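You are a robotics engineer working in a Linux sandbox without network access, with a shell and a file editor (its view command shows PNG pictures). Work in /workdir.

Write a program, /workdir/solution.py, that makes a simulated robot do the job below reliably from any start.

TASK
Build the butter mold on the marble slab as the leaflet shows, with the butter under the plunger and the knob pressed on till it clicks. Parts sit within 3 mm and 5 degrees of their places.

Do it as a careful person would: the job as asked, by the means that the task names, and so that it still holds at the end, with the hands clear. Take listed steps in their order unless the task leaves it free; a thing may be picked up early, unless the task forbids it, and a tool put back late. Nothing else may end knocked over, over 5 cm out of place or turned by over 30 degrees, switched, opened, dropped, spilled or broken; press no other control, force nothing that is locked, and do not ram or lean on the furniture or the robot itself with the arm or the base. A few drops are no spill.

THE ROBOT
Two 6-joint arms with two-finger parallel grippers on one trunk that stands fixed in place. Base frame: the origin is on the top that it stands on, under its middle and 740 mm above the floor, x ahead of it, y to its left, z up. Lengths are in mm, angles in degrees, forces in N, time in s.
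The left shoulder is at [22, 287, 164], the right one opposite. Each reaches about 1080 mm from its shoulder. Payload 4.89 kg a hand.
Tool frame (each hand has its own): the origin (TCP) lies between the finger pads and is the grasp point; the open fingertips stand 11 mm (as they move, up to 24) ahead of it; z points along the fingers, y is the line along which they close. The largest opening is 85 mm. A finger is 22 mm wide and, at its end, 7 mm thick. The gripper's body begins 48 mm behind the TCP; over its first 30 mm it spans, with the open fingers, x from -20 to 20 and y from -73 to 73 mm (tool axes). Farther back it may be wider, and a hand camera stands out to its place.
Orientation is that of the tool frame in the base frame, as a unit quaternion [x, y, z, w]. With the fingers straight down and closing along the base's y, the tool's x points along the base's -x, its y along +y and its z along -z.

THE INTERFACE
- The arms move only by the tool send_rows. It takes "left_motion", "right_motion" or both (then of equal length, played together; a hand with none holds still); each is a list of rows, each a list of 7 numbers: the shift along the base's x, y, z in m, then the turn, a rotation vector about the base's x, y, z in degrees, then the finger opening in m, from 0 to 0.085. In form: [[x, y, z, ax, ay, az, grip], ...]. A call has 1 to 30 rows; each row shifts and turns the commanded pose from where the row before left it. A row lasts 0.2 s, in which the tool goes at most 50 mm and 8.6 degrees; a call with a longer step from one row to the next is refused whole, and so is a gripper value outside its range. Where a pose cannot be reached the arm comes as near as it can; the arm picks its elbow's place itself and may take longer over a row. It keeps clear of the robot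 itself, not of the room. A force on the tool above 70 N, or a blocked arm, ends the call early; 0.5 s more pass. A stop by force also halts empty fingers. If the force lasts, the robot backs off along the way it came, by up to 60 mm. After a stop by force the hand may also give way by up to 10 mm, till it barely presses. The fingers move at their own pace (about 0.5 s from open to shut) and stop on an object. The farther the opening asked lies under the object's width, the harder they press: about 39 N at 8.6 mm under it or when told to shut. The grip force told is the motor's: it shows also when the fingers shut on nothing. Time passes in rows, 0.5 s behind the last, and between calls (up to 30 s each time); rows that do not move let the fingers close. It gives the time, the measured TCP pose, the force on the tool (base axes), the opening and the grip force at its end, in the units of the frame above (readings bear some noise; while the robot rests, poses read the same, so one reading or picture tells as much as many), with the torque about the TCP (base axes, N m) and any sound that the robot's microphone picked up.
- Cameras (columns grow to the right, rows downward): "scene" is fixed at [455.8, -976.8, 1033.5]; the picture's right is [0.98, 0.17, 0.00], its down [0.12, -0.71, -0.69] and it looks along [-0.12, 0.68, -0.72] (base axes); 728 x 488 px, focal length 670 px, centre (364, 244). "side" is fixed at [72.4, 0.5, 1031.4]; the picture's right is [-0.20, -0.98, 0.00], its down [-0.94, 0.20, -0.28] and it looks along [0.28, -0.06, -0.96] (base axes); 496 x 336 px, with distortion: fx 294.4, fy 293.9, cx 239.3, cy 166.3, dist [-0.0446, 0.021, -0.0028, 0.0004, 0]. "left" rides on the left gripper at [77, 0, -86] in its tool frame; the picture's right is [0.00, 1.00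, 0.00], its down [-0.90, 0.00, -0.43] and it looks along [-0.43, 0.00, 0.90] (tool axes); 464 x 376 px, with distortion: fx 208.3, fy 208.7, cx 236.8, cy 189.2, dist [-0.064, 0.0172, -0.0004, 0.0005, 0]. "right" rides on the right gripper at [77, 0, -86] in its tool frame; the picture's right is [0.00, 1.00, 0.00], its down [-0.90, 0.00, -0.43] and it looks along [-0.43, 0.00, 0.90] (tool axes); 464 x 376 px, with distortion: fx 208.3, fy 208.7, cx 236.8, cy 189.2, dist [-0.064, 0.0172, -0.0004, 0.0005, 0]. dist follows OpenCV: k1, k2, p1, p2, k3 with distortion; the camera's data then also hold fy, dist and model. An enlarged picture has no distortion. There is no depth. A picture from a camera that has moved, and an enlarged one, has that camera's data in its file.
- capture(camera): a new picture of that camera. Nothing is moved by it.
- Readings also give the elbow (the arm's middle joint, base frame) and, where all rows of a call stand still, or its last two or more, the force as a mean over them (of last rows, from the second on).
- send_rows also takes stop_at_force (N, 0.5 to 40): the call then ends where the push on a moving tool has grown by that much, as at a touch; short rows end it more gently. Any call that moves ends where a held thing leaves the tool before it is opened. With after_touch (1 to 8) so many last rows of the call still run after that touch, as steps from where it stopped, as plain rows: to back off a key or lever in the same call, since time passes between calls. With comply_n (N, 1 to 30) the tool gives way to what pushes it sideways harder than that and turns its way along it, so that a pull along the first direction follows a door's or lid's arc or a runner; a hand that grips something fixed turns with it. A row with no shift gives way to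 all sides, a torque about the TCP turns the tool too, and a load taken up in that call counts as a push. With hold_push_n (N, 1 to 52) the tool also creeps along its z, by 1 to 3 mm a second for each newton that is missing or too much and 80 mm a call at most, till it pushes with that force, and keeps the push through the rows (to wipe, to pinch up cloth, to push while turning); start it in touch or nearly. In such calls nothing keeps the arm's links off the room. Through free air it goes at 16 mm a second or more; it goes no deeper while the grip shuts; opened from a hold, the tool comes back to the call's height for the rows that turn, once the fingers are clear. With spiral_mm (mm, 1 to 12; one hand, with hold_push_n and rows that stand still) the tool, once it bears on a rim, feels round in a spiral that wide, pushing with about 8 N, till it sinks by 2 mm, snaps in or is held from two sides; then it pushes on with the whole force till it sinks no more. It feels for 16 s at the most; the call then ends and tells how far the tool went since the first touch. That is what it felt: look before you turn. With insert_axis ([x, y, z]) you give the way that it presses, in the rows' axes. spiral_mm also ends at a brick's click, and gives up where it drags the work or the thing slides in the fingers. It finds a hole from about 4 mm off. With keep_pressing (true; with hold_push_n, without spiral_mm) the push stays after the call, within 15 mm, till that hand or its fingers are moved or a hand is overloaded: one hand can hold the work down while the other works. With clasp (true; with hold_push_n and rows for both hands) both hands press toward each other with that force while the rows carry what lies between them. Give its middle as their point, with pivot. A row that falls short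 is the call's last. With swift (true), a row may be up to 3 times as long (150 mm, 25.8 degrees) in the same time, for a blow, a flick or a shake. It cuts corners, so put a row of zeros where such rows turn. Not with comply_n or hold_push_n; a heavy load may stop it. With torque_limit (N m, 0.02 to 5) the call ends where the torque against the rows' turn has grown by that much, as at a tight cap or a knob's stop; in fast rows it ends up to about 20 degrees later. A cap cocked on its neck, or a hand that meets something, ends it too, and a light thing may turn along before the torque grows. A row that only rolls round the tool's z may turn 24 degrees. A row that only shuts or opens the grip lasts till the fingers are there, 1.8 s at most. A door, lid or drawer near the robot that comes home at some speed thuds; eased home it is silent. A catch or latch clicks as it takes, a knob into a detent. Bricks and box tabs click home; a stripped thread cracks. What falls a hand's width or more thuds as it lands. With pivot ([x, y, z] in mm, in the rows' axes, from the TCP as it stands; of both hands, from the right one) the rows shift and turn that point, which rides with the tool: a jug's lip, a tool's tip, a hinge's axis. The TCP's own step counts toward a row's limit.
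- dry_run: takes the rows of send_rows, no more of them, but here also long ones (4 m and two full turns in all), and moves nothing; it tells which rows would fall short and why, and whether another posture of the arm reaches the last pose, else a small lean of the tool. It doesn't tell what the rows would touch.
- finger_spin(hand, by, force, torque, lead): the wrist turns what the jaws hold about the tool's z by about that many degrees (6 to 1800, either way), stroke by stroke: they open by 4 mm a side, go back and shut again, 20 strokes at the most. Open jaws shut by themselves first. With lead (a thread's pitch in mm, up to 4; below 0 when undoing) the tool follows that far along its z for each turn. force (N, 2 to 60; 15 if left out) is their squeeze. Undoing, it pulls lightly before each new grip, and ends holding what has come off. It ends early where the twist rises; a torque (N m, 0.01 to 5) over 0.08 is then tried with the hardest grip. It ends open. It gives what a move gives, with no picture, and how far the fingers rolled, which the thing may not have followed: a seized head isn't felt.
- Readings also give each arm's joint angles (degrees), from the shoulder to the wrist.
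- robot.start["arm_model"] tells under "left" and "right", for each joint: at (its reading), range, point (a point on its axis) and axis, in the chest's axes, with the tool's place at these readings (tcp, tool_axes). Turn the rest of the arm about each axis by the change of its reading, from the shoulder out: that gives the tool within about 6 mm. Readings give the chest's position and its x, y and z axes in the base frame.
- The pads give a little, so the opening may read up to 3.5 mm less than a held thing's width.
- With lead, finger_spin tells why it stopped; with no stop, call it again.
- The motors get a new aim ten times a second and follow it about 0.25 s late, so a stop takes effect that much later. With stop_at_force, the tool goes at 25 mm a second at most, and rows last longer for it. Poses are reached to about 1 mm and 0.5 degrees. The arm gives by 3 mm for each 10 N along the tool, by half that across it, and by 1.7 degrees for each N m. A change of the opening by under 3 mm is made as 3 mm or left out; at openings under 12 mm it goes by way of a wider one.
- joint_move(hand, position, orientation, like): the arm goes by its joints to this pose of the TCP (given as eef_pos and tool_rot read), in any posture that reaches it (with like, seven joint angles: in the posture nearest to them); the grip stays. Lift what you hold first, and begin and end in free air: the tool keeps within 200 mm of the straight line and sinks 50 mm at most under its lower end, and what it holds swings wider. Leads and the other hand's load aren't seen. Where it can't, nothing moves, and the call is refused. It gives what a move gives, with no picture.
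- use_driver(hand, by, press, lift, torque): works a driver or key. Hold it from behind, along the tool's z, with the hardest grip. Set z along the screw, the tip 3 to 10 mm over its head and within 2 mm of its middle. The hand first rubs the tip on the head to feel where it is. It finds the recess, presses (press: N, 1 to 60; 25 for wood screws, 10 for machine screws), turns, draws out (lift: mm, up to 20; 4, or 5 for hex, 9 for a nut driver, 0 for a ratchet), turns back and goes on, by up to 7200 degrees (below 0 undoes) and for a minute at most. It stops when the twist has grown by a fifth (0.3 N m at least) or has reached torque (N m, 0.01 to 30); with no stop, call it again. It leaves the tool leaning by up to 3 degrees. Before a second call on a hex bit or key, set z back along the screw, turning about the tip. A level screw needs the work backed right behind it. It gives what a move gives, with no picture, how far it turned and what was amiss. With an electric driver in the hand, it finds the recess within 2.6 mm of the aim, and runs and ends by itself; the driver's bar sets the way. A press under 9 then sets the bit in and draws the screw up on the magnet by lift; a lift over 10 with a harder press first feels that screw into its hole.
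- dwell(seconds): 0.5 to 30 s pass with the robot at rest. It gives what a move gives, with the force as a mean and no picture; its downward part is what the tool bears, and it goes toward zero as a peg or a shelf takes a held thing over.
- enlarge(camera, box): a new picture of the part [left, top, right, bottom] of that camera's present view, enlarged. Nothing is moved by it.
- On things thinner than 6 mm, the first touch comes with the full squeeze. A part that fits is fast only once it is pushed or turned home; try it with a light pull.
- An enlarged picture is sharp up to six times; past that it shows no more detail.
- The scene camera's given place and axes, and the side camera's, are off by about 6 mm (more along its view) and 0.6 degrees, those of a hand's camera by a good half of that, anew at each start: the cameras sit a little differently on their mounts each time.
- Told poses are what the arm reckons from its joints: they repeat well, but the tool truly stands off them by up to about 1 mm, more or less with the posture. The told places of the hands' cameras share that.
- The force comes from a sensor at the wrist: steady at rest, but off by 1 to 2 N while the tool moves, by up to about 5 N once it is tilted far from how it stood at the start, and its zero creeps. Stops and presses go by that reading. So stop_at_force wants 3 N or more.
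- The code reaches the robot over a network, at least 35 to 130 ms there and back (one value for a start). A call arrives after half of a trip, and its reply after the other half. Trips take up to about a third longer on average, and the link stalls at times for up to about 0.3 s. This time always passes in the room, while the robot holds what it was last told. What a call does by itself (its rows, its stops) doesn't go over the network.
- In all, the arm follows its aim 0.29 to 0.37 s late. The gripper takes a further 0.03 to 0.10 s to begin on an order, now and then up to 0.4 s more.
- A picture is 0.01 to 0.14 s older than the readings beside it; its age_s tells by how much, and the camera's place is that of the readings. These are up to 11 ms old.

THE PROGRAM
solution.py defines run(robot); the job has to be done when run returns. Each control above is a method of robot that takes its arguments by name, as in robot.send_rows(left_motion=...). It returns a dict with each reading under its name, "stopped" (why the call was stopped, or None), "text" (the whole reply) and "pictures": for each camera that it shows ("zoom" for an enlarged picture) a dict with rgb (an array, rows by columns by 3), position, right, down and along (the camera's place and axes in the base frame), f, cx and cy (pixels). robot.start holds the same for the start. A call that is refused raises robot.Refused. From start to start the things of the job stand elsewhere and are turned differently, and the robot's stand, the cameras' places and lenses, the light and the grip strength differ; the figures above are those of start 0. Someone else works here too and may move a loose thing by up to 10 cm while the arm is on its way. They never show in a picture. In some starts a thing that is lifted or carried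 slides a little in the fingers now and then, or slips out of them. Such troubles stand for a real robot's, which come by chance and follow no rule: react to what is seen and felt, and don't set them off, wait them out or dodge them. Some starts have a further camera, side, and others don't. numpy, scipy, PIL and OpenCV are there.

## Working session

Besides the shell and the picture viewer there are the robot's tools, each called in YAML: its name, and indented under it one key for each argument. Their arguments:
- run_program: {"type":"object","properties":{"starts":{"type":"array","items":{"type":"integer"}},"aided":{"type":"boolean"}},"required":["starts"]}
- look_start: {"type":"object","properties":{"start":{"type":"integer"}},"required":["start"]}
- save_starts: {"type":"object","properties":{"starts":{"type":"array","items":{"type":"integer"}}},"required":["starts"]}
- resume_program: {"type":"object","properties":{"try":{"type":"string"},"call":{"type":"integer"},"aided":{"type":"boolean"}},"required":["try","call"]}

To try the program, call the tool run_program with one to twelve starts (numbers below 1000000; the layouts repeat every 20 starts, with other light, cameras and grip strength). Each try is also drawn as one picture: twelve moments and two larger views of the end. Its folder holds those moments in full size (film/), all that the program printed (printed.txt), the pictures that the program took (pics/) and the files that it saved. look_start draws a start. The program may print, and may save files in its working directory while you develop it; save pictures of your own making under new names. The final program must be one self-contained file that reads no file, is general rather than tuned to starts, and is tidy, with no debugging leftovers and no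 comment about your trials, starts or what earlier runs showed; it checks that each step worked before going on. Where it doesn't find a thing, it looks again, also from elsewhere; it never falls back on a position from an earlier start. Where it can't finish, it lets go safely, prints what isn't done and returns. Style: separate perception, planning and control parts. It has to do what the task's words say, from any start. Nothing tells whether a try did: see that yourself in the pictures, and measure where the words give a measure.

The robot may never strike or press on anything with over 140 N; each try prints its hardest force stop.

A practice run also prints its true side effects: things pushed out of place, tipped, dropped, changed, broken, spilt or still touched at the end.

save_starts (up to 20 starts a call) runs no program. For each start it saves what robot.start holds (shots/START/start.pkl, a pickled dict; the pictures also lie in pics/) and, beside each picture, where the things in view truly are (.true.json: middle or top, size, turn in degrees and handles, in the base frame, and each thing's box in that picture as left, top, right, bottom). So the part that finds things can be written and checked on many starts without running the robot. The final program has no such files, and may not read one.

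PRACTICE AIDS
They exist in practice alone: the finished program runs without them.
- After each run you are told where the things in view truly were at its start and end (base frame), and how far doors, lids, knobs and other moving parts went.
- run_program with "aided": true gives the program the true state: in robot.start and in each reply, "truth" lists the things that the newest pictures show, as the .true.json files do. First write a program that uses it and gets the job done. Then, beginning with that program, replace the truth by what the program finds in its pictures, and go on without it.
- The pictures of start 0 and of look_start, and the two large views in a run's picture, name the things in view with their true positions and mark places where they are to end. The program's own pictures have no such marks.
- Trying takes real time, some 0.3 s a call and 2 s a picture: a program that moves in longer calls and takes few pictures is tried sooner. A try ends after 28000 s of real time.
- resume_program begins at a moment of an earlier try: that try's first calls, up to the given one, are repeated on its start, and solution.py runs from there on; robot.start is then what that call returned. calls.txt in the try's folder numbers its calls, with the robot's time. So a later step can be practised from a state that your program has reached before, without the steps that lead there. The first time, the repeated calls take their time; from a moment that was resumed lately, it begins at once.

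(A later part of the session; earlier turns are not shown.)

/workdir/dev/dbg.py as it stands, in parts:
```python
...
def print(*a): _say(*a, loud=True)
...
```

run_program:
  starts: [8000,8121,8242,8363,8484,8505,8626,8747,8868,8989,9010,9131]

```text
start 8000: the program ran to its end; ended at 742 s after 313 calls; force stops 0; side effects: none; picture: runs/060_start8000/film.png
truly, at the start (base frame, mm): marble slab middle [317.0, -57.0, 14.0], turned -92.0 degrees; long mold board middle [437.0, 214.0, 38.0], turned -93.0 degrees; short mold board middle [383.0, 217.0, 42.0], turned -93.0 degrees; long mold board middle [329.0, 220.0, 38.0], turned -93.0 degrees; short mold board middle [275.0, 223.0, 42.0], turned -93.0 degrees; cold butter block middle [420.0, -265.0, 23.0], turned 19.0 degrees; butter plunger middle [449.0, -412.0, 39.0], turned 28.0 degrees; mold yoke middle [208.0, -354.0, 13.0], turned 122.0 degrees; plunger knob middle [322.0, -252.0, 26.0], turned -88.0 degrees; butter mold leaflet middle [597.0, -40.0, 133.0], turned -90.0 degrees; green rack board middle [356.0, 219.0, 10.0], turned -93.0 degrees; notebook middle [581.0, -550.0, 7.0], turned -86.0 degrees; green parts board middle [326.0, -297.0, 9.0], turned -88.0 degrees
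truly, at the end (base frame, mm): marble slab middle [317.0, -57.0, 14.0], turned -92.0 degrees; long mold board middle [285.0, -56.0, 50.0], turned -92.0 degrees; short mold board middle [319.0, -8.0, 62.0], turned -2.0 degrees; long mold board middle [349.0, -58.0, 50.0], turned -92.0 degrees; short mold board middle [315.0, -108.0, 62.0], turned -2.0 degrees; cold butter block middle [317.0, -57.0, 43.0], turned 88.0 degrees; butter plunger middle [317.0, -57.0, 92.0], turned 88.0 degrees; mold yoke middle [317.0, -57.0, 86.0], turned -92.0 degrees; plunger knob middle [317.0, -57.0, 133.0], turned -46.0 degrees; green parts board middle [326.0, -297.0, 9.0], turned -88.0 degrees; green rack board middle [354.0, 219.0, 10.0], turned -93.0 degrees; butter mold leaflet middle [597.0, -40.0, 133.0], turned -90.0 degrees
The butter mold is built.

start 8121: the program ran to its end; ended at 869 s after 391 calls; force stops 0; side effects: none; picture: runs/060_start8121/film.png
truly, at the start (base frame, mm): marble slab middle [281.0, 60.0, 14.0], turned -97.0 degrees; long mold board middle [379.0, 349.0, 38.0], turned -84.0 degrees; short mold board middle [326.0, 344.0, 42.0], turned -84.0 degrees; long mold board middle [272.0, 338.0, 38.0], turned -84.0 degrees; short mold board middle [218.0, 333.0, 42.0], turned -84.0 degrees; cold butter block middle [345.0, -165.0, 23.0], turned -179.0 degrees; butter plunger middle [393.0, -273.0, 40.0], turned -7.0 degrees; mold yoke middle [184.0, -288.0, 14.0], turned 160.0 degrees; plunger knob middle [356.0, -89.0, 26.0], turned 151.0 degrees; butter mold leaflet middle [536.0, 93.0, 133.0], turned -90.0 degrees; ball of twine middle [576.0, 610.0, 35.0], turned -160.0 degrees; green rack board middle [299.0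, 341.0, 10.0], turned -84.0 degrees; green parts board middle [266.0, -188.0, 9.0], turned -90.0 degrees; notebook middle [531.0, -450.0, 7.0], turned -86.0 degrees
truly, at the end (base frame, mm): marble slab middle [281.0, 60.0, 14.0], turned -97.0 degrees; long mold board middle [250.0, 64.0, 50.0], turned 84.0 degrees; short mold board middle [287.0, 109.0, 62.0], turned 173.0 degrees; long mold board middle [313.0, 56.0, 50.0], turned 84.0 degrees; short mold board middle [276.0, 10.0, 62.0], turned -6.0 degrees; cold butter block middle [282.0, 60.0, 43.0], turned -97.0 degrees; butter plunger middle [283.0, 60.0, 92.0], turned 84.0 degrees; mold yoke middle [282.0, 59.0, 86.0], turned 84.0 degrees; plunger knob middle [283.0, 60.0, 133.0], turned -78.0 degrees; green rack board middle [296.0, 341.0, 10.0], turned -84.0 degrees; green parts board middle [266.0, -188.0, 9.0], turned -90.0 degrees; butter mold leaflet middle [536.0, 93.0, 133.0], turned -90.0 degrees
Trying again: the right hand was stopped on its way.
Trying again: the knob slipped out of the fingers.
Trying again: the right hand was stopped on its way.
Trying again: the knob slipped out of the fingers.
The butter mold is built.

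start 8242: the program ran to its end; ended at 906 s after 396 calls; force stops 0; side effects: none; picture: runs/060_start8242/film.png
truly, at the start (base frame, mm): marble slab middle [255.0, 94.0, 14.0], turned -89.0 degrees; long mold board middle [365.0, 310.0, 38.0], turned -96.0 degrees; short mold board middle [312.0, 315.0, 42.0], turned -96.0 degrees; long mold board middle [258.0, 321.0, 38.0], turned -96.0 degrees; short mold board middle [204.0, 326.0, 42.0], turned -96.0 degrees; cold butter block middle [343.0, -204.0, 23.0], turned -17.0 degrees; butter plunger middle [299.0, -295.0, 41.0], turned 103.0 degrees; mold yoke middle [173.0, -149.0, 24.0], turned 90.0 degrees; plunger knob middle [261.0, -143.0, 26.0], turned -154.0 degrees; butter mold leaflet middle [539.0, 111.0, 133.0], turned -87.0 degrees; green rack board middle [285.0, 318.0, 10.0], turned -96.0 degrees; ball of twine middle [576.0, 610.0, 35.0], turned -160.0 degrees; green parts board middle [267.0, -172.0, 9.0], turned -100.0 degrees
truly, at the end (base frame, mm): marble slab middle [255.0, 94.0, 14.0], turned -89.0 degrees; long mold board middle [224.0, 93.0, 50.0], turned 91.0 degrees; short mold board middle [255.0, 144.0, 62.0], turned 2.0 degrees; long mold board middle [288.0, 94.0, 50.0], turned 91.0 degrees; short mold board middle [257.0, 43.0, 62.0], turned 1.0 degrees; cold butter block middle [254.0, 94.0, 43.0], turned 91.0 degrees; butter plunger middle [257.0, 94.0, 92.0], turned -88.0 degrees; mold yoke middle [256.0, 94.0, 86.0], turned 92.0 degrees; plunger knob middle [257.0, 94.0, 133.0], turned -124.0 degrees; green rack board middle [287.0, 318.0, 10.0], turned -96.0 degrees; green parts board middle [267.0, -172.0, 9.0], turned -100.0 degrees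; butter mold leaflet middle [539.0, 111.0, 133.0], turned -87.0 degrees
Trying again: the left hand was stopped on its way.
Trying again: the short board slipped out of the fingers.
Trying again: the right hand was stopped on its way.
Trying again: the plunger slipped out of the fingers.
The butter mold is built.

start 8363: the program ran to its end; ended at 724 s after 316 calls; force stops 0; side effects: none; picture: runs/060_start8363/film.png
truly, at the start (base frame, mm): marble slab middle [315.0, 25.0, 14.0], turned -78.0 degrees; long mold board middle [417.0, 270.0, 38.0], turned -101.0 degrees; short mold board middle [364.0, 280.0, 42.0], turned -101.0 degrees; long mold board middle [311.0, 290.0, 38.0], turned -101.0 degrees; short mold board middle [258.0, 300.0, 42.0], turned -101.0 degrees; cold butter block middle [392.0, -166.0, 23.0], turned -78.0 degrees; butter plunger middle [365.0, -339.0, 42.0], turned 140.0 degrees; mold yoke middle [204.0, -284.0, 16.0], turned -33.0 degrees; plunger knob middle [234.0, -145.0, 26.0], turned -14.0 degrees; butter mold leaflet middle [591.0, -28.0, 133.0], turned -90.0 degrees; green rack board middle [337.0, 285.0, 10.0], turned -101.0 degrees; green parts board middle [335.0, -234.0, 9.0], turned -78.0 degrees; ball of twine middle [626.0, 560.0, 35.0], turned -160.0 degrees; notebook middle [581.0, -500.0, 7.0], turned -86.0 degrees
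truly, at the end (base frame, mm): marble slab middle [315.0, 25.0, 14.0], turned -78.0 degrees; long mold board middle [284.0, 18.0, 50.0], turned 102.0 degrees; short mold board middle [305.0, 74.0, 62.0], turned -168.0 degrees; long mold board middle [347.0, 31.0, 50.0], turned 102.0 degrees; short mold board middle [326.0, -24.0, 62.0], turned -168.0 degrees; cold butter block middle [315.0, 24.0, 43.0], turned -78.0 degrees; butter plunger middle [316.0, 25.0, 92.0], turned -78.0 degrees; mold yoke middle [316.0, 25.0, 86.0], turned -78.0 degrees; plunger knob middle [316.0, 25.0, 133.0], turned -11.0 degrees; green parts board middle [335.0, -234.0, 9.0], turned -78.0 degrees; green rack board middle [336.0, 285.0, 10.0], turned -101.0 degrees; butter mold leaflet middle [591.0, -28.0, 133.0], turned -90.0 degrees
The butter mold is built.

start 8484: the program ran to its end; ended at 715 s after 336 calls; force stops 0; side effects: none; picture: runs/060_start8484/film.png
truly, at the start (base frame, mm): marble slab middle [259.0, 60.0, 14.0], turned -94.0 degrees; long mold board middle [368.0, 332.0, 38.0], turned -92.0 degrees; short mold board middle [314.0, 334.0, 42.0], turned -92.0 degrees; long mold board middle [260.0, 335.0, 38.0], turned -92.0 degrees; short mold board middle [206.0, 337.0, 42.0], turned -92.0 degrees; cold butter block middle [359.0, -193.0, 23.0], turned 56.0 degrees; butter plunger middle [393.0, -291.0, 42.0], turned -2.0 degrees; mold yoke middle [195.0, -170.0, 22.0], turned -13.0 degrees; plunger knob middle [257.0, -69.0, 17.0], turned -41.0 degrees; butter mold leaflet middle [545.0, 30.0, 133.0], turned -86.0 degrees; green rack board middle [287.0, 334.0, 10.0], turned -92.0 degrees; ball of twine middle [576.0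, 610.0, 35.0], turned -160.0 degrees; green parts board middle [303.0, -194.0, 9.0], turned -88.0 degrees
truly, at the end (base frame, mm): marble slab middle [259.0, 60.0, 14.0], turned -94.0 degrees; long mold board middle [227.0, 63.0, 50.0], turned 86.0 degrees; short mold board middle [263.0, 110.0, 62.0], turned 175.0 degrees; long mold board middle [291.0, 57.0, 50.0], turned 86.0 degrees; short mold board middle [256.0, 10.0, 62.0], turned -5.0 degrees; cold butter block middle [260.0, 60.0, 43.0], turned 86.0 degrees; butter plunger middle [259.0, 60.0, 92.0], turned 86.0 degrees; mold yoke middle [259.0, 60.0, 86.0], turned -94.0 degrees; plunger knob middle [259.0, 60.0, 133.0], turned -122.0 degrees; green rack board middle [286.0, 334.0, 10.0], turned -92.0 degrees; green parts board middle [303.0, -194.0, 9.0], turned -88.0 degrees
The butter mold is built.

start 8505: the program ran to its end; ended at 709 s after 318 calls; force stops 0; side effects: none; picture: runs/060_start8505/film.png
truly, at the start (base frame, mm): marble slab middle [325.0, 61.0, 14.0], turned -83.0 degrees; long mold board middle [430.0, 337.0, 38.0], turned -92.0 degrees; short mold board middle [376.0, 339.0, 42.0], turned -92.0 degrees; long mold board middle [322.0, 340.0, 38.0], turned -92.0 degrees; short mold board middle [268.0, 342.0, 42.0], turned -92.0 degrees; cold butter block middle [427.0, -167.0, 23.0], turned -39.0 degrees; butter plunger middle [442.0, -292.0, 42.0], turned 77.0 degrees; mold yoke middle [240.0, -273.0, 14.0], turned -73.0 degrees; plunger knob middle [294.0, -120.0, 26.0], turned 36.0 degrees; butter mold leaflet middle [595.0, 65.0, 133.0], turned -89.0 degrees; green parts board middle [346.0, -195.0, 9.0], turned -90.0 degrees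; ball of twine middle [626.0, 610.0, 35.0], turned -160.0 degrees; notebook middle [581.0, -450.0, 7.0], turned -86.0 degrees; green rack board middle [349.0, 339.0, 10.0], turned -92.0 degrees
truly, at the end (base frame, mm): marble slab middle [325.0, 61.0, 14.0], turned -83.0 degrees; long mold board middle [294.0, 57.0, 50.0], turned 97.0 degrees; short mold board middle [320.0, 111.0, 62.0], turned -173.0 degrees; long mold board middle [357.0, 66.0, 50.0], turned 97.0 degrees; short mold board middle [331.0, 12.0, 62.0], turned -173.0 degrees; cold butter block middle [325.0, 61.0, 43.0], turned 97.0 degrees; butter plunger middle [326.0, 61.0, 92.0], turned 97.0 degrees; mold yoke middle [326.0, 61.0, 86.0], turned -84.0 degrees; plunger knob middle [326.0, 61.0, 133.0], turned 58.0 degrees; green rack board middle [345.0, 339.0, 10.0], turned -92.0 degrees; green parts board middle [346.0, -195.0, 9.0], turned -90.0 degrees
The butter mold is built.

start 8626: the program ran to its end; ended at 855 s after 442 calls; force stops 0; side effects: none; picture: runs/060_start8626/film.png
truly, at the start (base frame, mm): marble slab middle [287.0, 89.0, 14.0], turned -85.0 degrees; long mold board middle [360.0, 310.0, 38.0], turned -92.0 degrees; short mold board middle [306.0, 312.0, 42.0], turned -92.0 degrees; long mold board middle [252.0, 313.0, 38.0], turned -92.0 degrees; short mold board middle [198.0, 315.0, 42.0], turned -92.0 degrees; cold butter block middle [366.0, -145.0, 23.0], turned 121.0 degrees; butter plunger middle [282.0, -315.0, 42.0], turned -105.0 degrees; mold yoke middle [120.0, -161.0, 6.0], turned -121.0 degrees; plunger knob middle [276.0, -169.0, 26.0], turned -101.0 degrees; butter mold leaflet middle [538.0, 80.0, 133.0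], turned -90.0 degrees; green rack board middle [279.0, 313.0, 10.0], turned -92.0 degrees; green parts board middle [269.0, -214.0, 9.0], turned -101.0 degrees; ball of twine middle [576.0, 610.0, 35.0], turned -160.0 degrees
truly, at the end (base frame, mm): marble slab middle [287.0, 89.0, 14.0], turned -85.0 degrees; long mold board middle [256.0, 86.0, 50.0], turned 95.0 degrees; short mold board middle [284.0, 139.0, 62.0], turned -175.0 degrees; long mold board middle [320.0, 91.0, 50.0], turned 95.0 degrees; short mold board middle [292.0, 38.0, 62.0], turned 5.0 degrees; cold butter block middle [288.0, 89.0, 43.0], turned -85.0 degrees; butter plunger middle [288.0, 89.0, 92.0], turned -85.0 degrees; mold yoke middle [289.0, 88.0, 86.0], turned -85.0 degrees; plunger knob middle [288.0, 89.0, 133.0], turned -84.0 degrees; green rack board middle [278.0, 313.0, 10.0], turned -92.0 degrees; green parts board middle [269.0, -214.0, 9.0], turned -101.0 degrees; butter mold leaflet middle [538.0, 80.0, 133.0], turned -90.0 degrees
Trying again: the long board has slid in the fingers.
Trying again: the long board slipped out of the fingers.
Trying again: the left hand was stopped on its way.
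Trying again: the short board has slid in the fingers.
The butter mold is built.

start 8747: the program ran to its end; ended at 713 s after 325 calls; force stops 0; side effects: none; picture: runs/060_start8747/film.png
truly, at the start (base frame, mm): marble slab middle [256.0, 18.0, 14.0], turned -108.0 degrees; long mold board middle [391.0, 289.0, 38.0], turned -90.0 degrees; short mold board middle [337.0, 290.0, 42.0], turned -90.0 degrees; long mold board middle [283.0, 290.0, 38.0], turned -90.0 degrees; short mold board middle [229.0, 290.0, 42.0], turned -90.0 degrees; cold butter block middle [398.0, -152.0, 23.0], turned 100.0 degrees; butter plunger middle [321.0, -339.0, 42.0], turned -92.0 degrees; mold yoke middle [138.0, -242.0, 6.0], turned 71.0 degrees; plunger knob middle [288.0, -229.0, 26.0], turned -101.0 degrees; butter mold leaflet middle [554.0, 27.0, 133.0], turned -91.0 degrees; green rack board middle [310.0, 290.0, 10.0], turned -90.0 degrees; green parts board middle [296.0, -245.0, 9.0], turned -90.0 degrees; notebook middle [531.0, -500.0, 7.0], turned -86.0 degrees; ball of twine middle [576.0, 560.0, 35.0], turned -160.0 degrees
truly, at the end (base frame, mm): marble slab middle [256.0, 18.0, 14.0], turned -108.0 degrees; long mold board middle [226.0, 27.0, 50.0], turned 72.0 degrees; short mold board middle [272.0, 65.0, 62.0], turned 162.0 degrees; long mold board middle [287.0, 8.0, 50.0], turned 72.0 degrees; short mold board middle [241.0, -30.0, 62.0], turned -18.0 degrees; cold butter block middle [257.0, 18.0, 43.0], turned 73.0 degrees; butter plunger middle [257.0, 17.0, 92.0], turned -108.0 degrees; mold yoke middle [257.0, 18.0, 86.0], turned 72.0 degrees; plunger knob middle [257.0, 17.0, 133.0], turned -77.0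 degrees; green parts board middle [296.0, -245.0, 9.0], turned -90.0 degrees; green rack board middle [308.0, 290.0, 10.0], turned -90.0 degrees
The butter mold is built.

start 8868: the program ran to its end; ended at 789 s after 370 calls; force stops 0; side effects: none; picture: runs/060_start8868/film.png
truly, at the start (base frame, mm): marble slab middle [270.0, 83.0, 14.0], turned -95.0 degrees; long mold board middle [377.0, 319.0, 38.0], turned -98.0 degrees; short mold board middle [324.0, 327.0, 42.0], turned -98.0 degrees; long mold board middle [270.0, 334.0, 38.0], turned -98.0 degrees; short mold board middle [217.0, 342.0, 42.0], turned -98.0 degrees; cold butter block middle [262.0, -102.0, 22.0], turned 178.0 degrees; butter plunger middle [314.0, -278.0, 42.0], turned 134.0 degrees; mold yoke middle [121.0, -236.0, 10.0], turned -118.0 degrees; plunger knob middle [271.0, -173.0, 26.0], turned -84.0 degrees; butter mold leaflet middle [548.0, 86.0, 133.0], turned -93.0 degrees; ball of twine middle [576.0, 610.0, 35.0], turned -160.0 degrees; green rack board middle [297.0, 331.0, 10.0], turned -98.0 degrees; notebook middle [531.0, -450.0, 7.0], turned -86.0 degrees
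truly, at the end (base frame, mm): marble slab middle [270.0, 83.0, 14.0], turned -95.0 degrees; long mold board middle [238.0, 86.0, 50.0], turned 85.0 degrees; short mold board middle [275.0, 132.0, 62.0], turned 174.0 degrees; long mold board middle [302.0, 79.0, 50.0], turned 85.0 degrees; short mold board middle [266.0, 33.0, 62.0], turned -6.0 degrees; cold butter block middle [271.0, 83.0, 43.0], turned -96.0 degrees; butter plunger middle [271.0, 83.0, 92.0], turned -95.0 degrees; mold yoke middle [270.0, 82.0, 86.0], turned 85.0 degrees; plunger knob middle [271.0, 83.0, 133.0], turned -57.0 degrees; green rack board middle [297.0, 331.0, 10.0], turned -98.0 degrees; green parts board middle [278.0, -217.0, 9.0], turned -84.0 degrees; butter mold leaflet middle [548.0, 86.0, 133.0], turned -93.0 degrees
The butter mold is built.

start 8989: the program ran to its end; ended at 757 s after 348 calls; force stops 0; side effects: none; picture: runs/060_start8989/film.png
truly, at the start (base frame, mm): marble slab middle [321.0, 119.0, 14.0], turned -84.0 degrees; long mold board middle [407.0, 395.0, 38.0], turned -78.0 degrees; short mold board middle [354.0, 384.0, 42.0], turned -78.0 degrees; long mold board middle [302.0, 372.0, 38.0], turned -78.0 degrees; short mold board middle [249.0, 361.0, 42.0], turned -78.0 degrees; cold butter block middle [371.0, -106.0, 23.0], turned -81.0 degrees; butter plunger middle [389.0, -261.0, 42.0], turned -83.0 degrees; mold yoke middle [242.0, -242.0, 14.0], turned 15.0 degrees; plunger knob middle [299.0, -103.0, 26.0], turned 55.0 degrees; butter mold leaflet middle [599.0, 90.0, 133.0], turned -90.0 degrees; ball of twine middle [626.0, 660.0, 35.0], turned -160.0 degrees; green rack board middle [328.0, 378.0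, 10.0], turned -78.0 degrees; green parts board middle [311.0, -171.0, 9.0], turned -81.0 degrees
truly, at the end (base frame, mm): marble slab middle [321.0, 119.0, 14.0], turned -84.0 degrees; long mold board middle [289.0, 116.0, 50.0], turned 96.0 degrees; short mold board middle [316.0, 169.0, 62.0], turned -174.0 degrees; long mold board middle [353.0, 122.0, 50.0], turned 96.0 degrees; short mold board middle [326.0, 69.0, 62.0], turned 6.0 degrees; cold butter block middle [321.0, 119.0, 43.0], turned -84.0 degrees; butter plunger middle [321.0, 120.0, 92.0], turned -84.0 degrees; mold yoke middle [322.0, 119.0, 86.0], turned 96.0 degrees; plunger knob middle [321.0, 120.0, 133.0], turned 75.0 degrees; green rack board middle [328.0, 378.0, 10.0], turned -78.0 degrees; green parts board middle [311.0, -171.0, 9.0], turned -81.0 degrees
The butter mold is built.

start 9010: the program ran to its end; ended at 852 s after 363 calls; force stops 0; side effects: none; picture: runs/060_start9010/film.png
truly, at the start (base frame, mm): marble slab middle [246.0, 17.0, 14.0], turned -97.0 degrees; long mold board middle [322.0, 265.0, 38.0], turned -84.0 degrees; short mold board middle [269.0, 259.0, 42.0], turned -84.0 degrees; long mold board middle [215.0, 252.0, 38.0], turned -84.0 degrees; short mold board middle [161.0, 246.0, 42.0], turned -84.0 degrees; cold butter block middle [283.0, -189.0, 23.0], turned -128.0 degrees; butter plunger middle [359.0, -357.0, 42.0], turned 172.0 degrees; mold yoke middle [96.0, -281.0, 15.0], turned 180.0 degrees; plunger knob middle [143.0, -128.0, 18.0], turned 125.0 degrees; butter mold leaflet middle [505.0, 9.0, 133.0], turned -91.0 degrees; green rack board middle [242.0, 255.0, 10.0], turned -84.0 degrees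; ball of twine middle [526.0, 560.0, 35.0], turned -160.0 degrees
truly, at the end (base frame, mm): marble slab middle [245.0, 17.0, 14.0], turned -97.0 degrees; long mold board middle [214.0, 22.0, 50.0], turned -97.0 degrees; short mold board middle [252.0, 67.0, 62.0], turned -7.0 degrees; long mold board middle [277.0, 13.0, 50.0], turned -97.0 degrees; short mold board middle [239.0, -32.0, 62.0], turned -7.0 degrees; cold butter block middle [247.0, 17.0, 43.0], turned -98.0 degrees; butter plunger middle [247.0, 18.0, 92.0], turned -98.0 degrees; mold yoke middle [246.0, 18.0, 86.0], turned -97.0 degrees; plunger knob middle [247.0, 18.0, 133.0], turned 127.0 degrees; green parts board middle [261.0, -264.0, 9.0], turned -94.0 degrees; green rack board middle [241.0, 255.0, 10.0], turned -83.0 degrees; butter mold leaflet middle [505.0, 9.0, 133.0], turned -91.0 degrees
Trying again: the butter has slid in the fingers.
The butter mold is built.

start 9131: the program ran to its end; ended at 725 s after 320 calls; force stops 0; side effects: none; picture: runs/060_start9131/film.png
truly, at the start (base frame, mm): marble slab middle [342.0, 41.0, 14.0], turned -87.0 degrees; long mold board middle [440.0, 315.0, 38.0], turned -87.0 degrees; short mold board middle [387.0, 312.0, 42.0], turned -87.0 degrees; long mold board middle [333.0, 309.0, 38.0], turned -87.0 degrees; short mold board middle [279.0, 306.0, 42.0], turned -87.0 degrees; cold butter block middle [430.0, -231.0, 23.0], turned -171.0 degrees; butter plunger middle [421.0, -370.0, 40.0], turned -126.0 degrees; mold yoke middle [171.0, -230.0, 6.0], turned -48.0 degrees; plunger knob middle [339.0, -118.0, 18.0], turned -71.0 degrees; ball of twine middle [626.0, 560.0, 35.0], turned -160.0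 degrees; butter mold leaflet middle [603.0, -27.0, 133.0], turned -91.0 degrees; green rack board middle [360.0, 310.0, 10.0], turned -87.0 degrees; green parts board middle [346.0, -245.0, 9.0], turned -90.0 degrees
truly, at the end (base frame, mm): marble slab middle [342.0, 41.0, 14.0], turned -87.0 degrees; long mold board middle [309.0, 39.0, 50.0], turned 93.0 degrees; short mold board middle [339.0, 91.0, 62.0], turned -176.0 degrees; long mold board middle [374.0, 43.0, 50.0], turned 93.0 degrees; short mold board middle [344.0, -9.0, 62.0], turned -176.0 degrees; cold butter block middle [343.0, 42.0, 43.0], turned -88.0 degrees; butter plunger middle [343.0, 41.0, 92.0], turned -87.0 degrees; mold yoke middle [342.0, 40.0, 86.0], turned -87.0 degrees; plunger knob middle [343.0, 41.0, 133.0], turned -56.0 degrees; green parts board middle [346.0, -245.0, 9.0], turned -90.0 degrees; green rack board middle [360.0, 310.0, 10.0], turned -87.0 degrees
The butter mold is built.
```

View /workdir/runs/060_start8626/film.png

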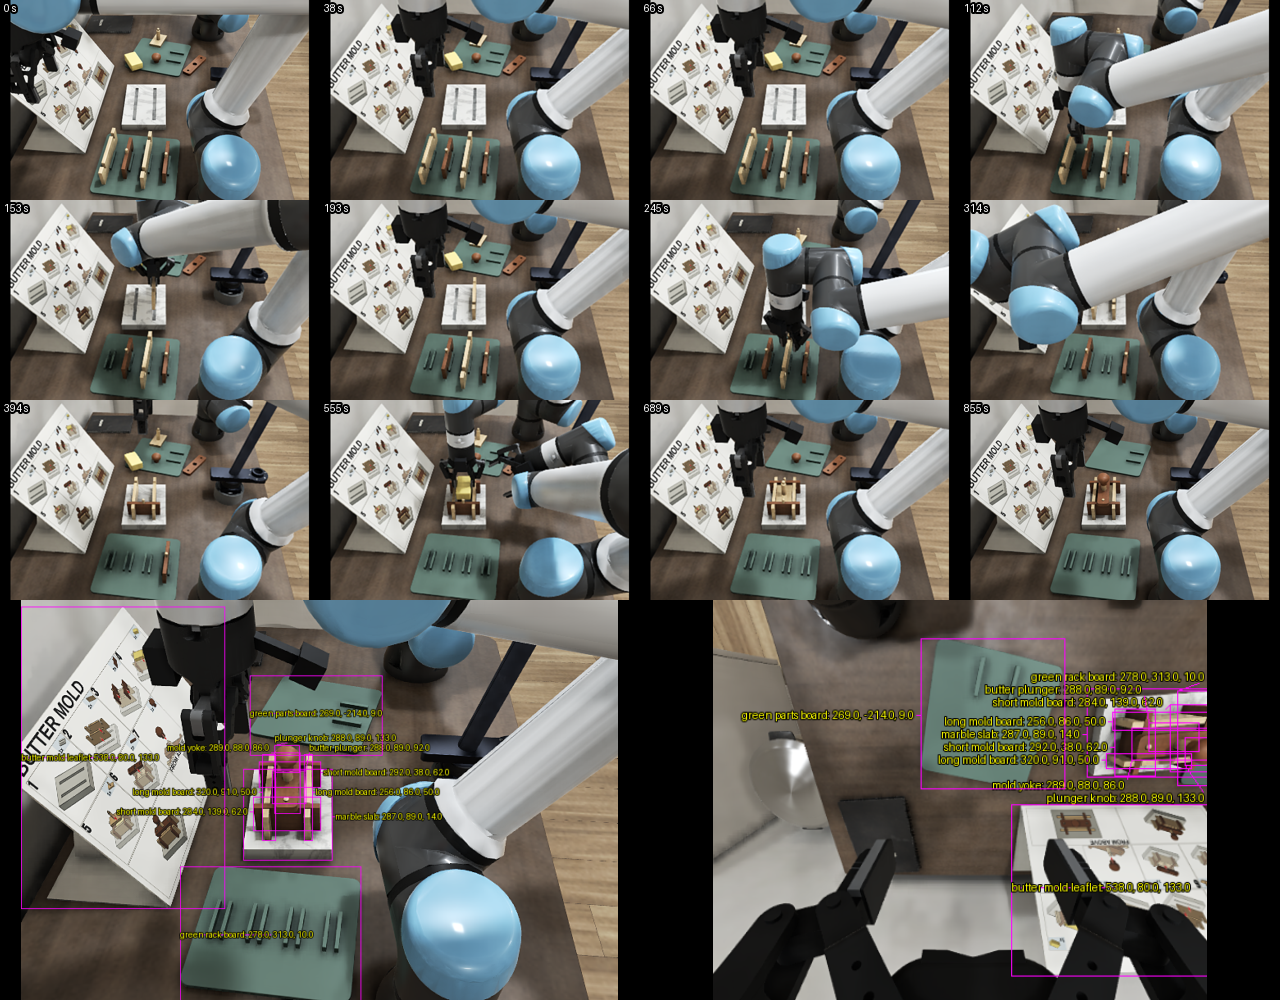

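run_program:
  starts: [9212,9313,9414,9515,9616,9717,9818,9919]

```text
start 9212: the program ran to its end; ended at 770 s after 380 calls; force stops 0; side effects: none; picture: runs/061_start9212/film.png
truly, at the start (base frame, mm): marble slab middle [264.0, 76.0, 14.0], turned -85.0 degrees; long mold board middle [389.0, 303.0, 38.0], turned -91.0 degrees; short mold board middle [335.0, 304.0, 42.0], turned -91.0 degrees; long mold board middle [281.0, 305.0, 38.0], turned -91.0 degrees; short mold board middle [227.0, 307.0, 42.0], turned -91.0 degrees; cold butter block middle [370.0, -120.0, 23.0], turned -86.0 degrees; butter plunger middle [386.0, -273.0, 42.0], turned 152.0 degrees; mold yoke middle [202.0, -262.0, 14.0], turned -159.0 degrees; plunger knob middle [247.0, -99.0, 26.0], turned 55.0 degrees; butter mold leaflet middle [546.0, 85.0, 133.0], turned -89.0 degrees; green rack board middle [308.0, 305.0, 10.0], turned -91.0 degrees; green parts board middle [304.0, -179.0, 9.0], turned -86.0 degrees; ball of twine middle [576.0, 610.0, 35.0], turned -160.0 degrees
truly, at the end (base frame, mm): marble slab middle [264.0, 76.0, 14.0], turned -85.0 degrees; long mold board middle [232.0, 74.0, 50.0], turned 95.0 degrees; short mold board middle [260.0, 127.0, 62.0], turned -175.0 degrees; long mold board middle [296.0, 79.0, 50.0], turned 95.0 degrees; short mold board middle [269.0, 27.0, 62.0], turned 5.0 degrees; cold butter block middle [264.0, 76.0, 43.0], turned -85.0 degrees; butter plunger middle [265.0, 78.0, 92.0], turned 95.0 degrees; mold yoke middle [265.0, 77.0, 86.0], turned -85.0 degrees; plunger knob middle [265.0, 78.0, 133.0], turned 83.0 degrees; green rack board middle [305.0, 305.0, 10.0], turned -91.0 degrees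; green parts board middle [304.0, -179.0, 9.0], turned -86.0 degrees; butter mold leaflet middle [546.0, 85.0, 133.0], turned -89.0 degrees
Trying again: the left hand was stopped on its way.
Trying again: the long board slipped out of the fingers.
Trying again: the left hand was stopped on its way.
Trying again: the short board slipped out of the fingers.
Trying again: the right hand was stopped on its way.
Trying again: the plunger slipped out of the fingers.
The butter mold is built.

start 9313: the program ran to its end; ended at 686 s after 345 calls; force stops 0; side effects: none; picture: runs/061_start9313/film.png
truly, at the start (base frame, mm): marble slab middle [257.0, 45.0, 14.0], turned -77.0 degrees; long mold board middle [359.0, 347.0, 38.0], turned -85.0 degrees; short mold board middle [305.0, 343.0, 42.0], turned -85.0 degrees; long mold board middle [251.0, 338.0, 38.0], turned -85.0 degrees; short mold board middle [198.0, 334.0, 42.0], turned -85.0 degrees; cold butter block middle [401.0, -247.0, 23.0], turned 157.0 degrees; butter plunger middle [297.0, -320.0, 40.0], turned -76.0 degrees; mold yoke middle [136.0, -188.0, 11.0], turned 146.0 degrees; plunger knob middle [304.0, -189.0, 26.0], turned 29.0 degrees; butter mold leaflet middle [541.0, 35.0, 133.0], turned -93.0 degrees; green parts board middle [296.0, -195.0, 9.0], turned -90.0 degrees; green rack board middle [278.0, 340.0, 10.0], turned -85.0 degrees; notebook middle [531.0, -450.0, 7.0], turned -86.0 degrees
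truly, at the end (base frame, mm): marble slab middle [257.0, 45.0, 14.0], turned -77.0 degrees; long mold board middle [226.0, 38.0, 50.0], turned 103.0 degrees; short mold board middle [246.0, 93.0, 62.0], turned -168.0 degrees; long mold board middle [288.0, 51.0, 50.0], turned -77.0 degrees; short mold board middle [268.0, -4.0, 62.0], turned 13.0 degrees; cold butter block middle [258.0, 45.0, 43.0], turned -77.0 degrees; butter plunger middle [258.0, 45.0, 92.0], turned -77.0 degrees; mold yoke middle [257.0, 45.0, 86.0], turned 103.0 degrees; plunger knob middle [258.0, 45.0, 133.0], turned 72.0 degrees; green rack board middle [277.0, 340.0, 10.0], turned -85.0 degrees; green parts board middle [296.0, -195.0, 9.0], turned -90.0 degrees
The butter mold is built.

start 9414: the program ran to its end; ended at 702 s after 323 calls; force stops 0; side effects: none; picture: runs/061_start9414/film.png
truly, at the start (base frame, mm): marble slab middle [265.0, 81.0, 14.0], turned -92.0 degrees; long mold board middle [371.0, 334.0, 38.0], turned -96.0 degrees; short mold board middle [317.0, 340.0, 42.0], turned -96.0 degrees; long mold board middle [263.0, 345.0, 38.0], turned -96.0 degrees; short mold board middle [209.0, 351.0, 42.0], turned -96.0 degrees; cold butter block middle [358.0, -147.0, 23.0], turned -86.0 degrees; butter plunger middle [371.0, -259.0, 42.0], turned -127.0 degrees; mold yoke middle [152.0, -200.0, 11.0], turned -110.0 degrees; plunger knob middle [248.0, -81.0, 18.0], turned -30.0 degrees; butter mold leaflet middle [541.0, 21.0, 133.0], turned -92.0 degrees; green rack board middle [290.0, 342.0, 10.0], turned -96.0 degrees; ball of twine middle [576.0, 610.0, 35.0], turned -160.0 degrees; green parts board middle [292.0, -206.0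, 9.0], turned -86.0 degrees
truly, at the end (base frame, mm): marble slab middle [265.0, 81.0, 14.0], turned -92.0 degrees; long mold board middle [233.0, 83.0, 50.0], turned 88.0 degrees; short mold board middle [267.0, 132.0, 62.0], turned 177.0 degrees; long mold board middle [297.0, 80.0, 50.0], turned 87.0 degrees; short mold board middle [263.0, 32.0, 62.0], turned 177.0 degrees; cold butter block middle [264.0, 82.0, 43.0], turned -92.0 degrees; butter plunger middle [266.0, 83.0, 92.0], turned -93.0 degrees; mold yoke middle [265.0, 82.0, 86.0], turned -93.0 degrees; plunger knob middle [266.0, 83.0, 133.0], turned -13.0 degrees; green rack board middle [288.0, 343.0, 10.0], turned -96.0 degrees; green parts board middle [292.0, -206.0, 9.0], turned -86.0 degrees; butter mold leaflet middle [541.0, 21.0, 133.0], turned -92.0 degrees
The butter mold is built.

start 9515: the program ran to its end; ended at 694 s after 334 calls; force stops 0; side effects: none; picture: runs/061_start9515/film.png
truly, at the start (base frame, mm): marble slab middle [266.0, -35.0, 14.0], turned -101.0 degrees; long mold board middle [373.0, 220.0, 38.0], turned -87.0 degrees; short mold board middle [319.0, 217.0, 42.0], turned -87.0 degrees; long mold board middle [265.0, 214.0, 38.0], turned -87.0 degrees; short mold board middle [211.0, 211.0, 42.0], turned -87.0 degrees; cold butter block middle [366.0, -211.0, 23.0], turned 116.0 degrees; butter plunger middle [325.0, -372.0, 42.0], turned 179.0 degrees; mold yoke middle [189.0, -295.0, 22.0], turned 107.0 degrees; plunger knob middle [405.0, -329.0, 26.0], turned 12.0 degrees; butter mold leaflet middle [535.0, -27.0, 133.0], turned -88.0 degrees; notebook middle [531.0, -550.0, 7.0], turned -86.0 degrees; green parts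 board middle [296.0, -295.0, 9.0], turned -90.0 degrees; green rack board middle [292.0, 216.0, 10.0], turned -87.0 degrees; ball of twine middle [576.0, 510.0, 35.0], turned -160.0 degrees
truly, at the end (base frame, mm): marble slab middle [266.0, -35.0, 14.0], turned -101.0 degrees; long mold board middle [235.0, -29.0, 50.0], turned -101.0 degrees; short mold board middle [275.0, 14.0, 62.0], turned -11.0 degrees; long mold board middle [297.0, -42.0, 50.0], turned -101.0 degrees; short mold board middle [257.0, -85.0, 62.0], turned -11.0 degrees; cold butter block middle [266.0, -35.0, 43.0], turned -102.0 degrees; butter plunger middle [266.0, -35.0, 92.0], turned -101.0 degrees; mold yoke middle [266.0, -35.0, 86.0], turned 79.0 degrees; plunger knob middle [266.0, -35.0, 133.0], turned 75.0 degrees; green parts board middle [296.0, -295.0, 9.0], turned -90.0 degrees; green rack board middle [292.0, 216.0, 10.0], turned -87.0 degrees; butter mold leaflet middle [535.0, -27.0, 133.0], turned -88.0 degrees
The butter mold is built.

start 9616: the program ran to its end; ended at 673 s after 330 calls; force stops 0; side effects: none; picture: runs/061_start9616/film.png
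truly, at the start (base frame, mm): marble slab middle [259.0, 39.0, 14.0], turned -97.0 degrees; long mold board middle [368.0, 365.0, 38.0], turned -78.0 degrees; short mold board middle [315.0, 353.0, 42.0], turned -78.0 degrees; long mold board middle [263.0, 342.0, 38.0], turned -78.0 degrees; short mold board middle [210.0, 330.0, 42.0], turned -78.0 degrees; cold butter block middle [380.0, -129.0, 23.0], turned 86.0 degrees; butter plunger middle [367.0, -314.0, 42.0], turned -77.0 degrees; mold yoke middle [171.0, -243.0, 19.0], turned 167.0 degrees; plunger knob middle [270.0, -169.0, 26.0], turned -136.0 degrees; butter mold leaflet middle [541.0, 64.0, 133.0], turned -89.0 degrees; green rack board middle [289.0, 347.0, 10.0], turned -78.0 degrees; notebook middle [531.0, -450.0, 7.0], turned -86.0 degrees; ball of twine middle [576.0, 610.0, 35.0], turned -160.0 degrees; green parts board middle [287.0, -220.0, 9.0], turned -83.0 degrees
truly, at the end (base frame, mm): marble slab middle [259.0, 39.0, 14.0], turned -97.0 degrees; long mold board middle [227.0, 43.0, 50.0], turned 83.0 degrees; short mold board middle [264.0, 88.0, 62.0], turned 173.0 degrees; long mold board middle [291.0, 35.0, 50.0], turned 83.0 degrees; short mold board middle [253.0, -11.0, 62.0], turned -7.0 degrees; cold butter block middle [259.0, 38.0, 43.0], turned 84.0 degrees; butter plunger middle [259.0, 39.0, 92.0], turned -97.0 degrees; mold yoke middle [259.0, 38.0, 86.0], turned -96.0 degrees; plunger knob middle [259.0, 39.0, 133.0], turned -114.0 degrees; green rack board middle [288.0, 347.0, 10.0], turned -78.0 degrees; green parts board middle [287.0, -220.0, 9.0], turned -83.0 degrees; butter mold leaflet middle [541.0, 64.0, 133.0], turned -89.0 degrees
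The butter mold is built.

start 9717: the program ran to its end; ended at 735 s after 344 calls; force stops 0; side effects: none; picture: runs/061_start9717/film.png
truly, at the start (base frame, mm): marble slab middle [264.0, 74.0, 14.0], turned -103.0 degrees; long mold board middle [383.0, 309.0, 38.0], turned -97.0 degrees; short mold board middle [329.0, 316.0, 42.0], turned -97.0 degrees; long mold board middle [276.0, 322.0, 38.0], turned -97.0 degrees; short mold board middle [222.0, 328.0, 42.0], turned -97.0 degrees; cold butter block middle [379.0, -183.0, 23.0], turned -12.0 degrees; butter plunger middle [336.0, -283.0, 42.0], turned 157.0 degrees; mold yoke middle [192.0, -278.0, 12.0], turned -82.0 degrees; plunger knob middle [248.0, -51.0, 18.0], turned 138.0 degrees; butter mold leaflet middle [556.0, 108.0, 133.0], turned -89.0 degrees; green parts board middle [306.0, -215.0, 9.0], turned -84.0 degrees; green rack board middle [302.0, 319.0, 10.0], turned -97.0 degrees; ball of twine middle [576.0, 610.0, 35.0], turned -160.0 degrees; notebook middle [531.0, -450.0, 7.0], turned -86.0 degrees
truly, at the end (base frame, mm): marble slab middle [264.0, 74.0, 14.0], turned -103.0 degrees; long mold board middle [233.0, 81.0, 50.0], turned 77.0 degrees; short mold board middle [276.0, 122.0, 62.0], turned 167.0 degrees; long mold board middle [296.0, 66.0, 50.0], turned 77.0 degrees; short mold board middle [253.0, 25.0, 62.0], turned -13.0 degrees; cold butter block middle [265.0, 74.0, 43.0], turned 77.0 degrees; butter plunger middle [266.0, 75.0, 92.0], turned -103.0 degrees; mold yoke middle [265.0, 74.0, 86.0], turned 77.0 degrees; plunger knob middle [266.0, 75.0, 133.0], turned -43.0 degrees; green rack board middle [302.0, 319.0, 10.0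], turned -97.0 degrees; green parts board middle [306.0, -215.0, 9.0], turned -84.0 degrees; butter mold leaflet middle [556.0, 108.0, 133.0], turned -89.0 degrees
The butter mold is built.

start 9818: the program ran to its end; ended at 659 s after 331 calls; force stops 0; side effects: none; picture: runs/061_start9818/film.png
truly, at the start (base frame, mm): marble slab middle [339.0, 102.0, 14.0], turned -89.0 degrees; long mold board middle [440.0, 370.0, 38.0], turned -97.0 degrees; short mold board middle [386.0, 377.0, 42.0], turned -97.0 degrees; long mold board middle [333.0, 383.0, 38.0], turned -97.0 degrees; short mold board middle [279.0, 389.0, 42.0], turned -97.0 degrees; cold butter block middle [386.0, -93.0, 23.0], turned 35.0 degrees; butter plunger middle [443.0, -248.0, 42.0], turned 118.0 degrees; mold yoke middle [254.0, -261.0, 14.0], turned -64.0 degrees; plunger knob middle [260.0, -53.0, 26.0], turned -51.0 degrees; butter mold leaflet middle [602.0, 78.0, 133.0], turned -89.0 degrees; ball of twine middle [626.0, 660.0, 35.0], turned -160.0 degrees; green rack board middle [359.0, 380.0, 10.0], turned -97.0 degrees; green parts board middle [341.0, -156.0, 9.0], turned -94.0 degrees; notebook middle [581.0, -400.0, 7.0], turned -86.0 degrees
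truly, at the end (base frame, mm): marble slab middle [339.0, 102.0, 14.0], turned -89.0 degrees; long mold board middle [307.0, 101.0, 50.0], turned 91.0 degrees; short mold board middle [338.0, 152.0, 62.0], turned -179.0 degrees; long mold board middle [371.0, 102.0, 50.0], turned 91.0 degrees; short mold board middle [339.0, 52.0, 62.0], turned 1.0 degrees; butter plunger middle [340.0, 102.0, 92.0], turned 91.0 degrees; mold yoke middle [339.0, 102.0, 86.0], turned 91.0 degrees; plunger knob middle [340.0, 102.0, 133.0], turned -44.0 degrees; green rack board middle [360.0, 380.0, 10.0], turned -96.0 degrees; green parts board middle [341.0, -156.0, 9.0], turned -94.0 degrees
The butter mold is built.

start 9919: the program ran to its end; ended at 695 s after 326 calls; force stops 0; side effects: none; picture: runs/061_start9919/film.png
truly, at the start (base frame, mm): marble slab middle [265.0, 77.0, 14.0], turned -101.0 degrees; long mold board middle [377.0, 352.0, 38.0], turned -82.0 degrees; short mold board middle [324.0, 345.0, 42.0], turned -82.0 degrees; long mold board middle [270.0, 337.0, 38.0], turned -82.0 degrees; short mold board middle [217.0, 330.0, 42.0], turned -82.0 degrees; cold butter block middle [382.0, -133.0, 23.0], turned 85.0 degrees; butter plunger middle [384.0, -287.0, 42.0], turned 24.0 degrees; mold yoke middle [165.0, -240.0, 12.0], turned -109.0 degrees; plunger knob middle [182.0, -76.0, 18.0], turned 87.0 degrees; butter mold leaflet middle [543.0, 30.0, 133.0], turned -91.0 degrees; ball of twine middle [576.0, 610.0, 35.0], turned -160.0 degrees; green rack board middle [297.0, 341.0, 10.0], turned -82.0 degrees; green parts board middle [292.0, -217.0, 9.0], turned -98.0 degrees
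truly, at the end (base frame, mm): marble slab middle [265.0, 77.0, 14.0], turned -101.0 degrees; long mold board middle [233.0, 83.0, 50.0], turned 79.0 degrees; short mold board middle [275.0, 126.0, 62.0], turned 168.0 degrees; long mold board middle [296.0, 70.0, 50.0], turned 79.0 degrees; short mold board middle [255.0, 28.0, 62.0], turned -12.0 degrees; cold butter block middle [265.0, 78.0, 43.0], turned 78.0 degrees; butter plunger middle [264.0, 78.0, 92.0], turned 79.0 degrees; mold yoke middle [264.0, 77.0, 86.0], turned 78.0 degrees; plunger knob middle [264.0, 78.0, 133.0], turned 87.0 degrees; green rack board middle [298.0, 341.0, 10.0], turned -82.0 degrees; green parts board middle [292.0, -217.0, 9.0], turned -98.0 degrees
The butter mold is built.
```

```bash
cd /workdir && md5sum solution.py /tmp/final_solution.py runs/061_start9818/solution.py runs/060_start8000/solution.py; cat > /tmp/chk.py <<'EOF'
import numpy as np
# end truths as reported: slab; long, short, long, short; butter, plunger, yoke (x, y, turn); knob (x, y)
T = {
8000: "317 -57 -92|285 -56 -92|319 -8 -2|349 -58 -92|315 -108 -2|317 -57 88|317 -57 88|317 -57 -92|317 -57",
8121: "281 60 -97|250 64 84|287 109 173|313 56 84|276 10 -6|282 60 -97|283 60 84|282 59 84|283 60",
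8242: "255 94 -89|224 93 91|255 144 2|288 94 91|257 43 1|254 94 91|257 94 -88|256 94 92|257 94",
8363: "315 25 -78|284 18 102|305 74 -168|347 31 102|326 -24 -168|315 24 -78|316 25 -78|316 25 -78|316 25",
8484: "259 60 -94|227 63 86|263 110 175|291 57 86|256 10 -5|260 60 86|259 60 86|259 60 -94|259 60",
8505: "325 61 -83|294 57 97|320 111 -173|357 66 97|331 12 -173|325 61 97|326 61 97|326 61 -84|326 61",
8626: "287 89 -85|256 86 95|284 139 -175|320 91 95|292 38 5|288 89 -85|288 89 -85|289 88 -85|288 89",
8747: "256 18 -108|226 27 72|272 65 162|287 8 72|241 -30 -18|257 18 73|257 17 -108|257 18 72|257 17",
8868: "270 83 -95|238 86 85|275 132 174|302 79 85|266 33 -6|271 83 -96|271 83 -95|270 82 85|271 83",
8989: "321 119 -84|289 116 96|316 169 -174|353 122 96|326 69 6|321 119 -84|321 120 -84|322 119 96|321 120",
9010: "245 17 -97|214 22 -97|252 67 -7|277 13 -97|239 -32 -7|247 17 -98|247 18 -98|246 18 -97|247 18",
9131: "342 41 -87|309 39 93|339 91 -176|374 43 93|344 -9 -176|343 42 -88|343 41 -87|342 40 -87|343 41",
9212: "264 76 -85|232 74 95|260 127 -175|296 79 95|269 27 5|264 76 -85|265 78 95|265 77 -85|265 78",
9313: "257 45 -77|226 38 103|246 93 -168|288 51 -77|268 -4 13|258 45 -77|258 45 -77|257 45 103|258 45",
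9414: "265 81 -92|233 83 88|267 132 177|297 80 87|263 32 177|264 82 -92|266 83 -93|265 82 -93|266 83",
9515: "266 -35 -101|235 -29 -101|275 14 -11|297 -42 -101|257 -85 -11|266 -35 -102|266 -35 -101|266 -35 79|266 -35",
9616: "259 39 -97|227 43 83|264 88 173|291 35 83|253 -11 -7|259 38 84|259 39 -97|259 38 -96|259 39",
9717: "264 74 -103|233 81 77|276 122 167|296 66 77|253 25 -13|265 74 77|266 75 -103|265 74 77|266 75",
9818: "339 102 -89|307 101 91|338 152 -179|371 102 91|339 52 1||340 102 91|339 102 91|340 102",
9919: "265 77 -101|233 83 79|275 126 168|296 70 79|255 28 -12|265 78 78|264 78 79|264 77 78|264 78"}
W = [32j, 50, 32j, 50, 0, 0, 0, 0]; Y = [0, 90, 0, 90, 0, 0, 0, 0]
for s, t in T.items():
    r = [list(map(float, p.split())) for p in t.split('|')]; x, y, a = r[0]; d, g = [], []
    for p, w, yaw in zip(r[1:], W, Y):
        if not p: continue
        z = complex(p[0] - x, p[1] - y) * np.exp(-1j * np.radians(a)); d.append(min(abs(z - w), abs(z + w)))
        if len(p) > 2: g.append(abs((p[2] - a - yaw + 90) % 180 - 90))
    print(s, len(d), 'parts, worst', round(max(d), 1), 'mm', max(g), 'deg')
EOF
python3 /tmp/chk.py; grep -c . /dev/null; for d in runs/06[01]_*; do echo $d out=$(grep -c "slipped out" $d/printed.txt) slid=$(grep -c "has slid" $d/printed.txt); done | grep -v "out=0 slid=0"; ls runs/061_start9818/film; ls runs/061_start9818/pics | grep zoom.png | tail -48 | tr '\n' ' '
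```

```text
897fd3d29a85f4656b89478eca8dfc5e  solution.py
897fd3d29a85f4656b89478eca8dfc5e  /tmp/final_solution.py
897fd3d29a85f4656b89478eca8dfc5e  runs/061_start9818/solution.py
897fd3d29a85f4656b89478eca8dfc5e  runs/060_start8000/solution.py
8000 8 parts, worst 1.1 mm 0.0 deg
8121 8 parts, worst 2.0 mm 1.0 deg
8242 8 parts, worst 2.0 mm 1.0 deg
8363 8 parts, worst 1.0 mm 0.0 deg
8484 8 parts, worst 1.0 mm 1.0 deg
8505 8 parts, worst 1.2 mm 1.0 deg
8626 8 parts, worst 2.2 mm 0.0 deg
8747 8 parts, worst 1.4 mm 1.0 deg
8868 8 parts, worst 1.2 mm 1.0 deg
8989 8 parts, worst 1.0 mm 0.0 deg
9010 8 parts, worst 2.2 mm 1.0 deg
9131 8 parts, worst 1.4 mm 1.0 deg
9212 8 parts, worst 2.2 mm 0.0 deg
9313 8 parts, worst 1.2 mm 1.0 deg
9414 8 parts, worst 2.2 mm 1.0 deg
9515 8 parts, worst 1.1 mm 1.0 deg
9616 8 parts, worst 1.3 mm 1.0 deg
9717 8 parts, worst 2.2 mm 0.0 deg
9818 7 parts, worst 1.0 mm 0.0 deg
9919 8 parts, worst 1.4 mm 1.0 deg
0
runs/060_start8121 out=2 slid=0
runs/060_start8242 out=2 slid=0
runs/060_start8626 out=1 slid=2
runs/060_start9010 out=0 slid=1
runs/061_start9212 out=3 slid=0
00_0s.png
01_38s.png
02_65s.png
03_93s.png
04_126s.png
05_161s.png
06_223s.png
07_280s.png
08_347s.png
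09_431s.png
10_539s.png
11_659s.png
228_zoom.png 235_zoom.png 236_zoom.png 237_zoom.png 239_zoom.png 240_zoom.png 246_zoom.png 247_zoom.png 253_zoom.png 267_zoom.png 269_zoom.png 270_zoom.png 272_zoom.png 274_zoom.png 278_zoom.png 285_zoom.png 286_zoom.png 287_zoom.png 290_zoom.png 291_zoom.png 296_zoom.png 297_zoom.png 301_zoom.png 302_zoom.png 304_zoom.png 307_zoom.png 310_zoom.png 318_zoom.png 319_zoom.png 320_zoom.png 322_zoom.png 323_zoom.png 329_zoom.png 330_zoom.png 335_zoom.png 336_zoom.png 338_zoom.png 340_zoom.png 343_zoom.png 350_zoom.png 351_zoom.png 352_zoom.png 354_zoom.png 355_zoom.png 360_zoom.png 361_zoom.png 366_zoom.png 367_zoom.png 
```

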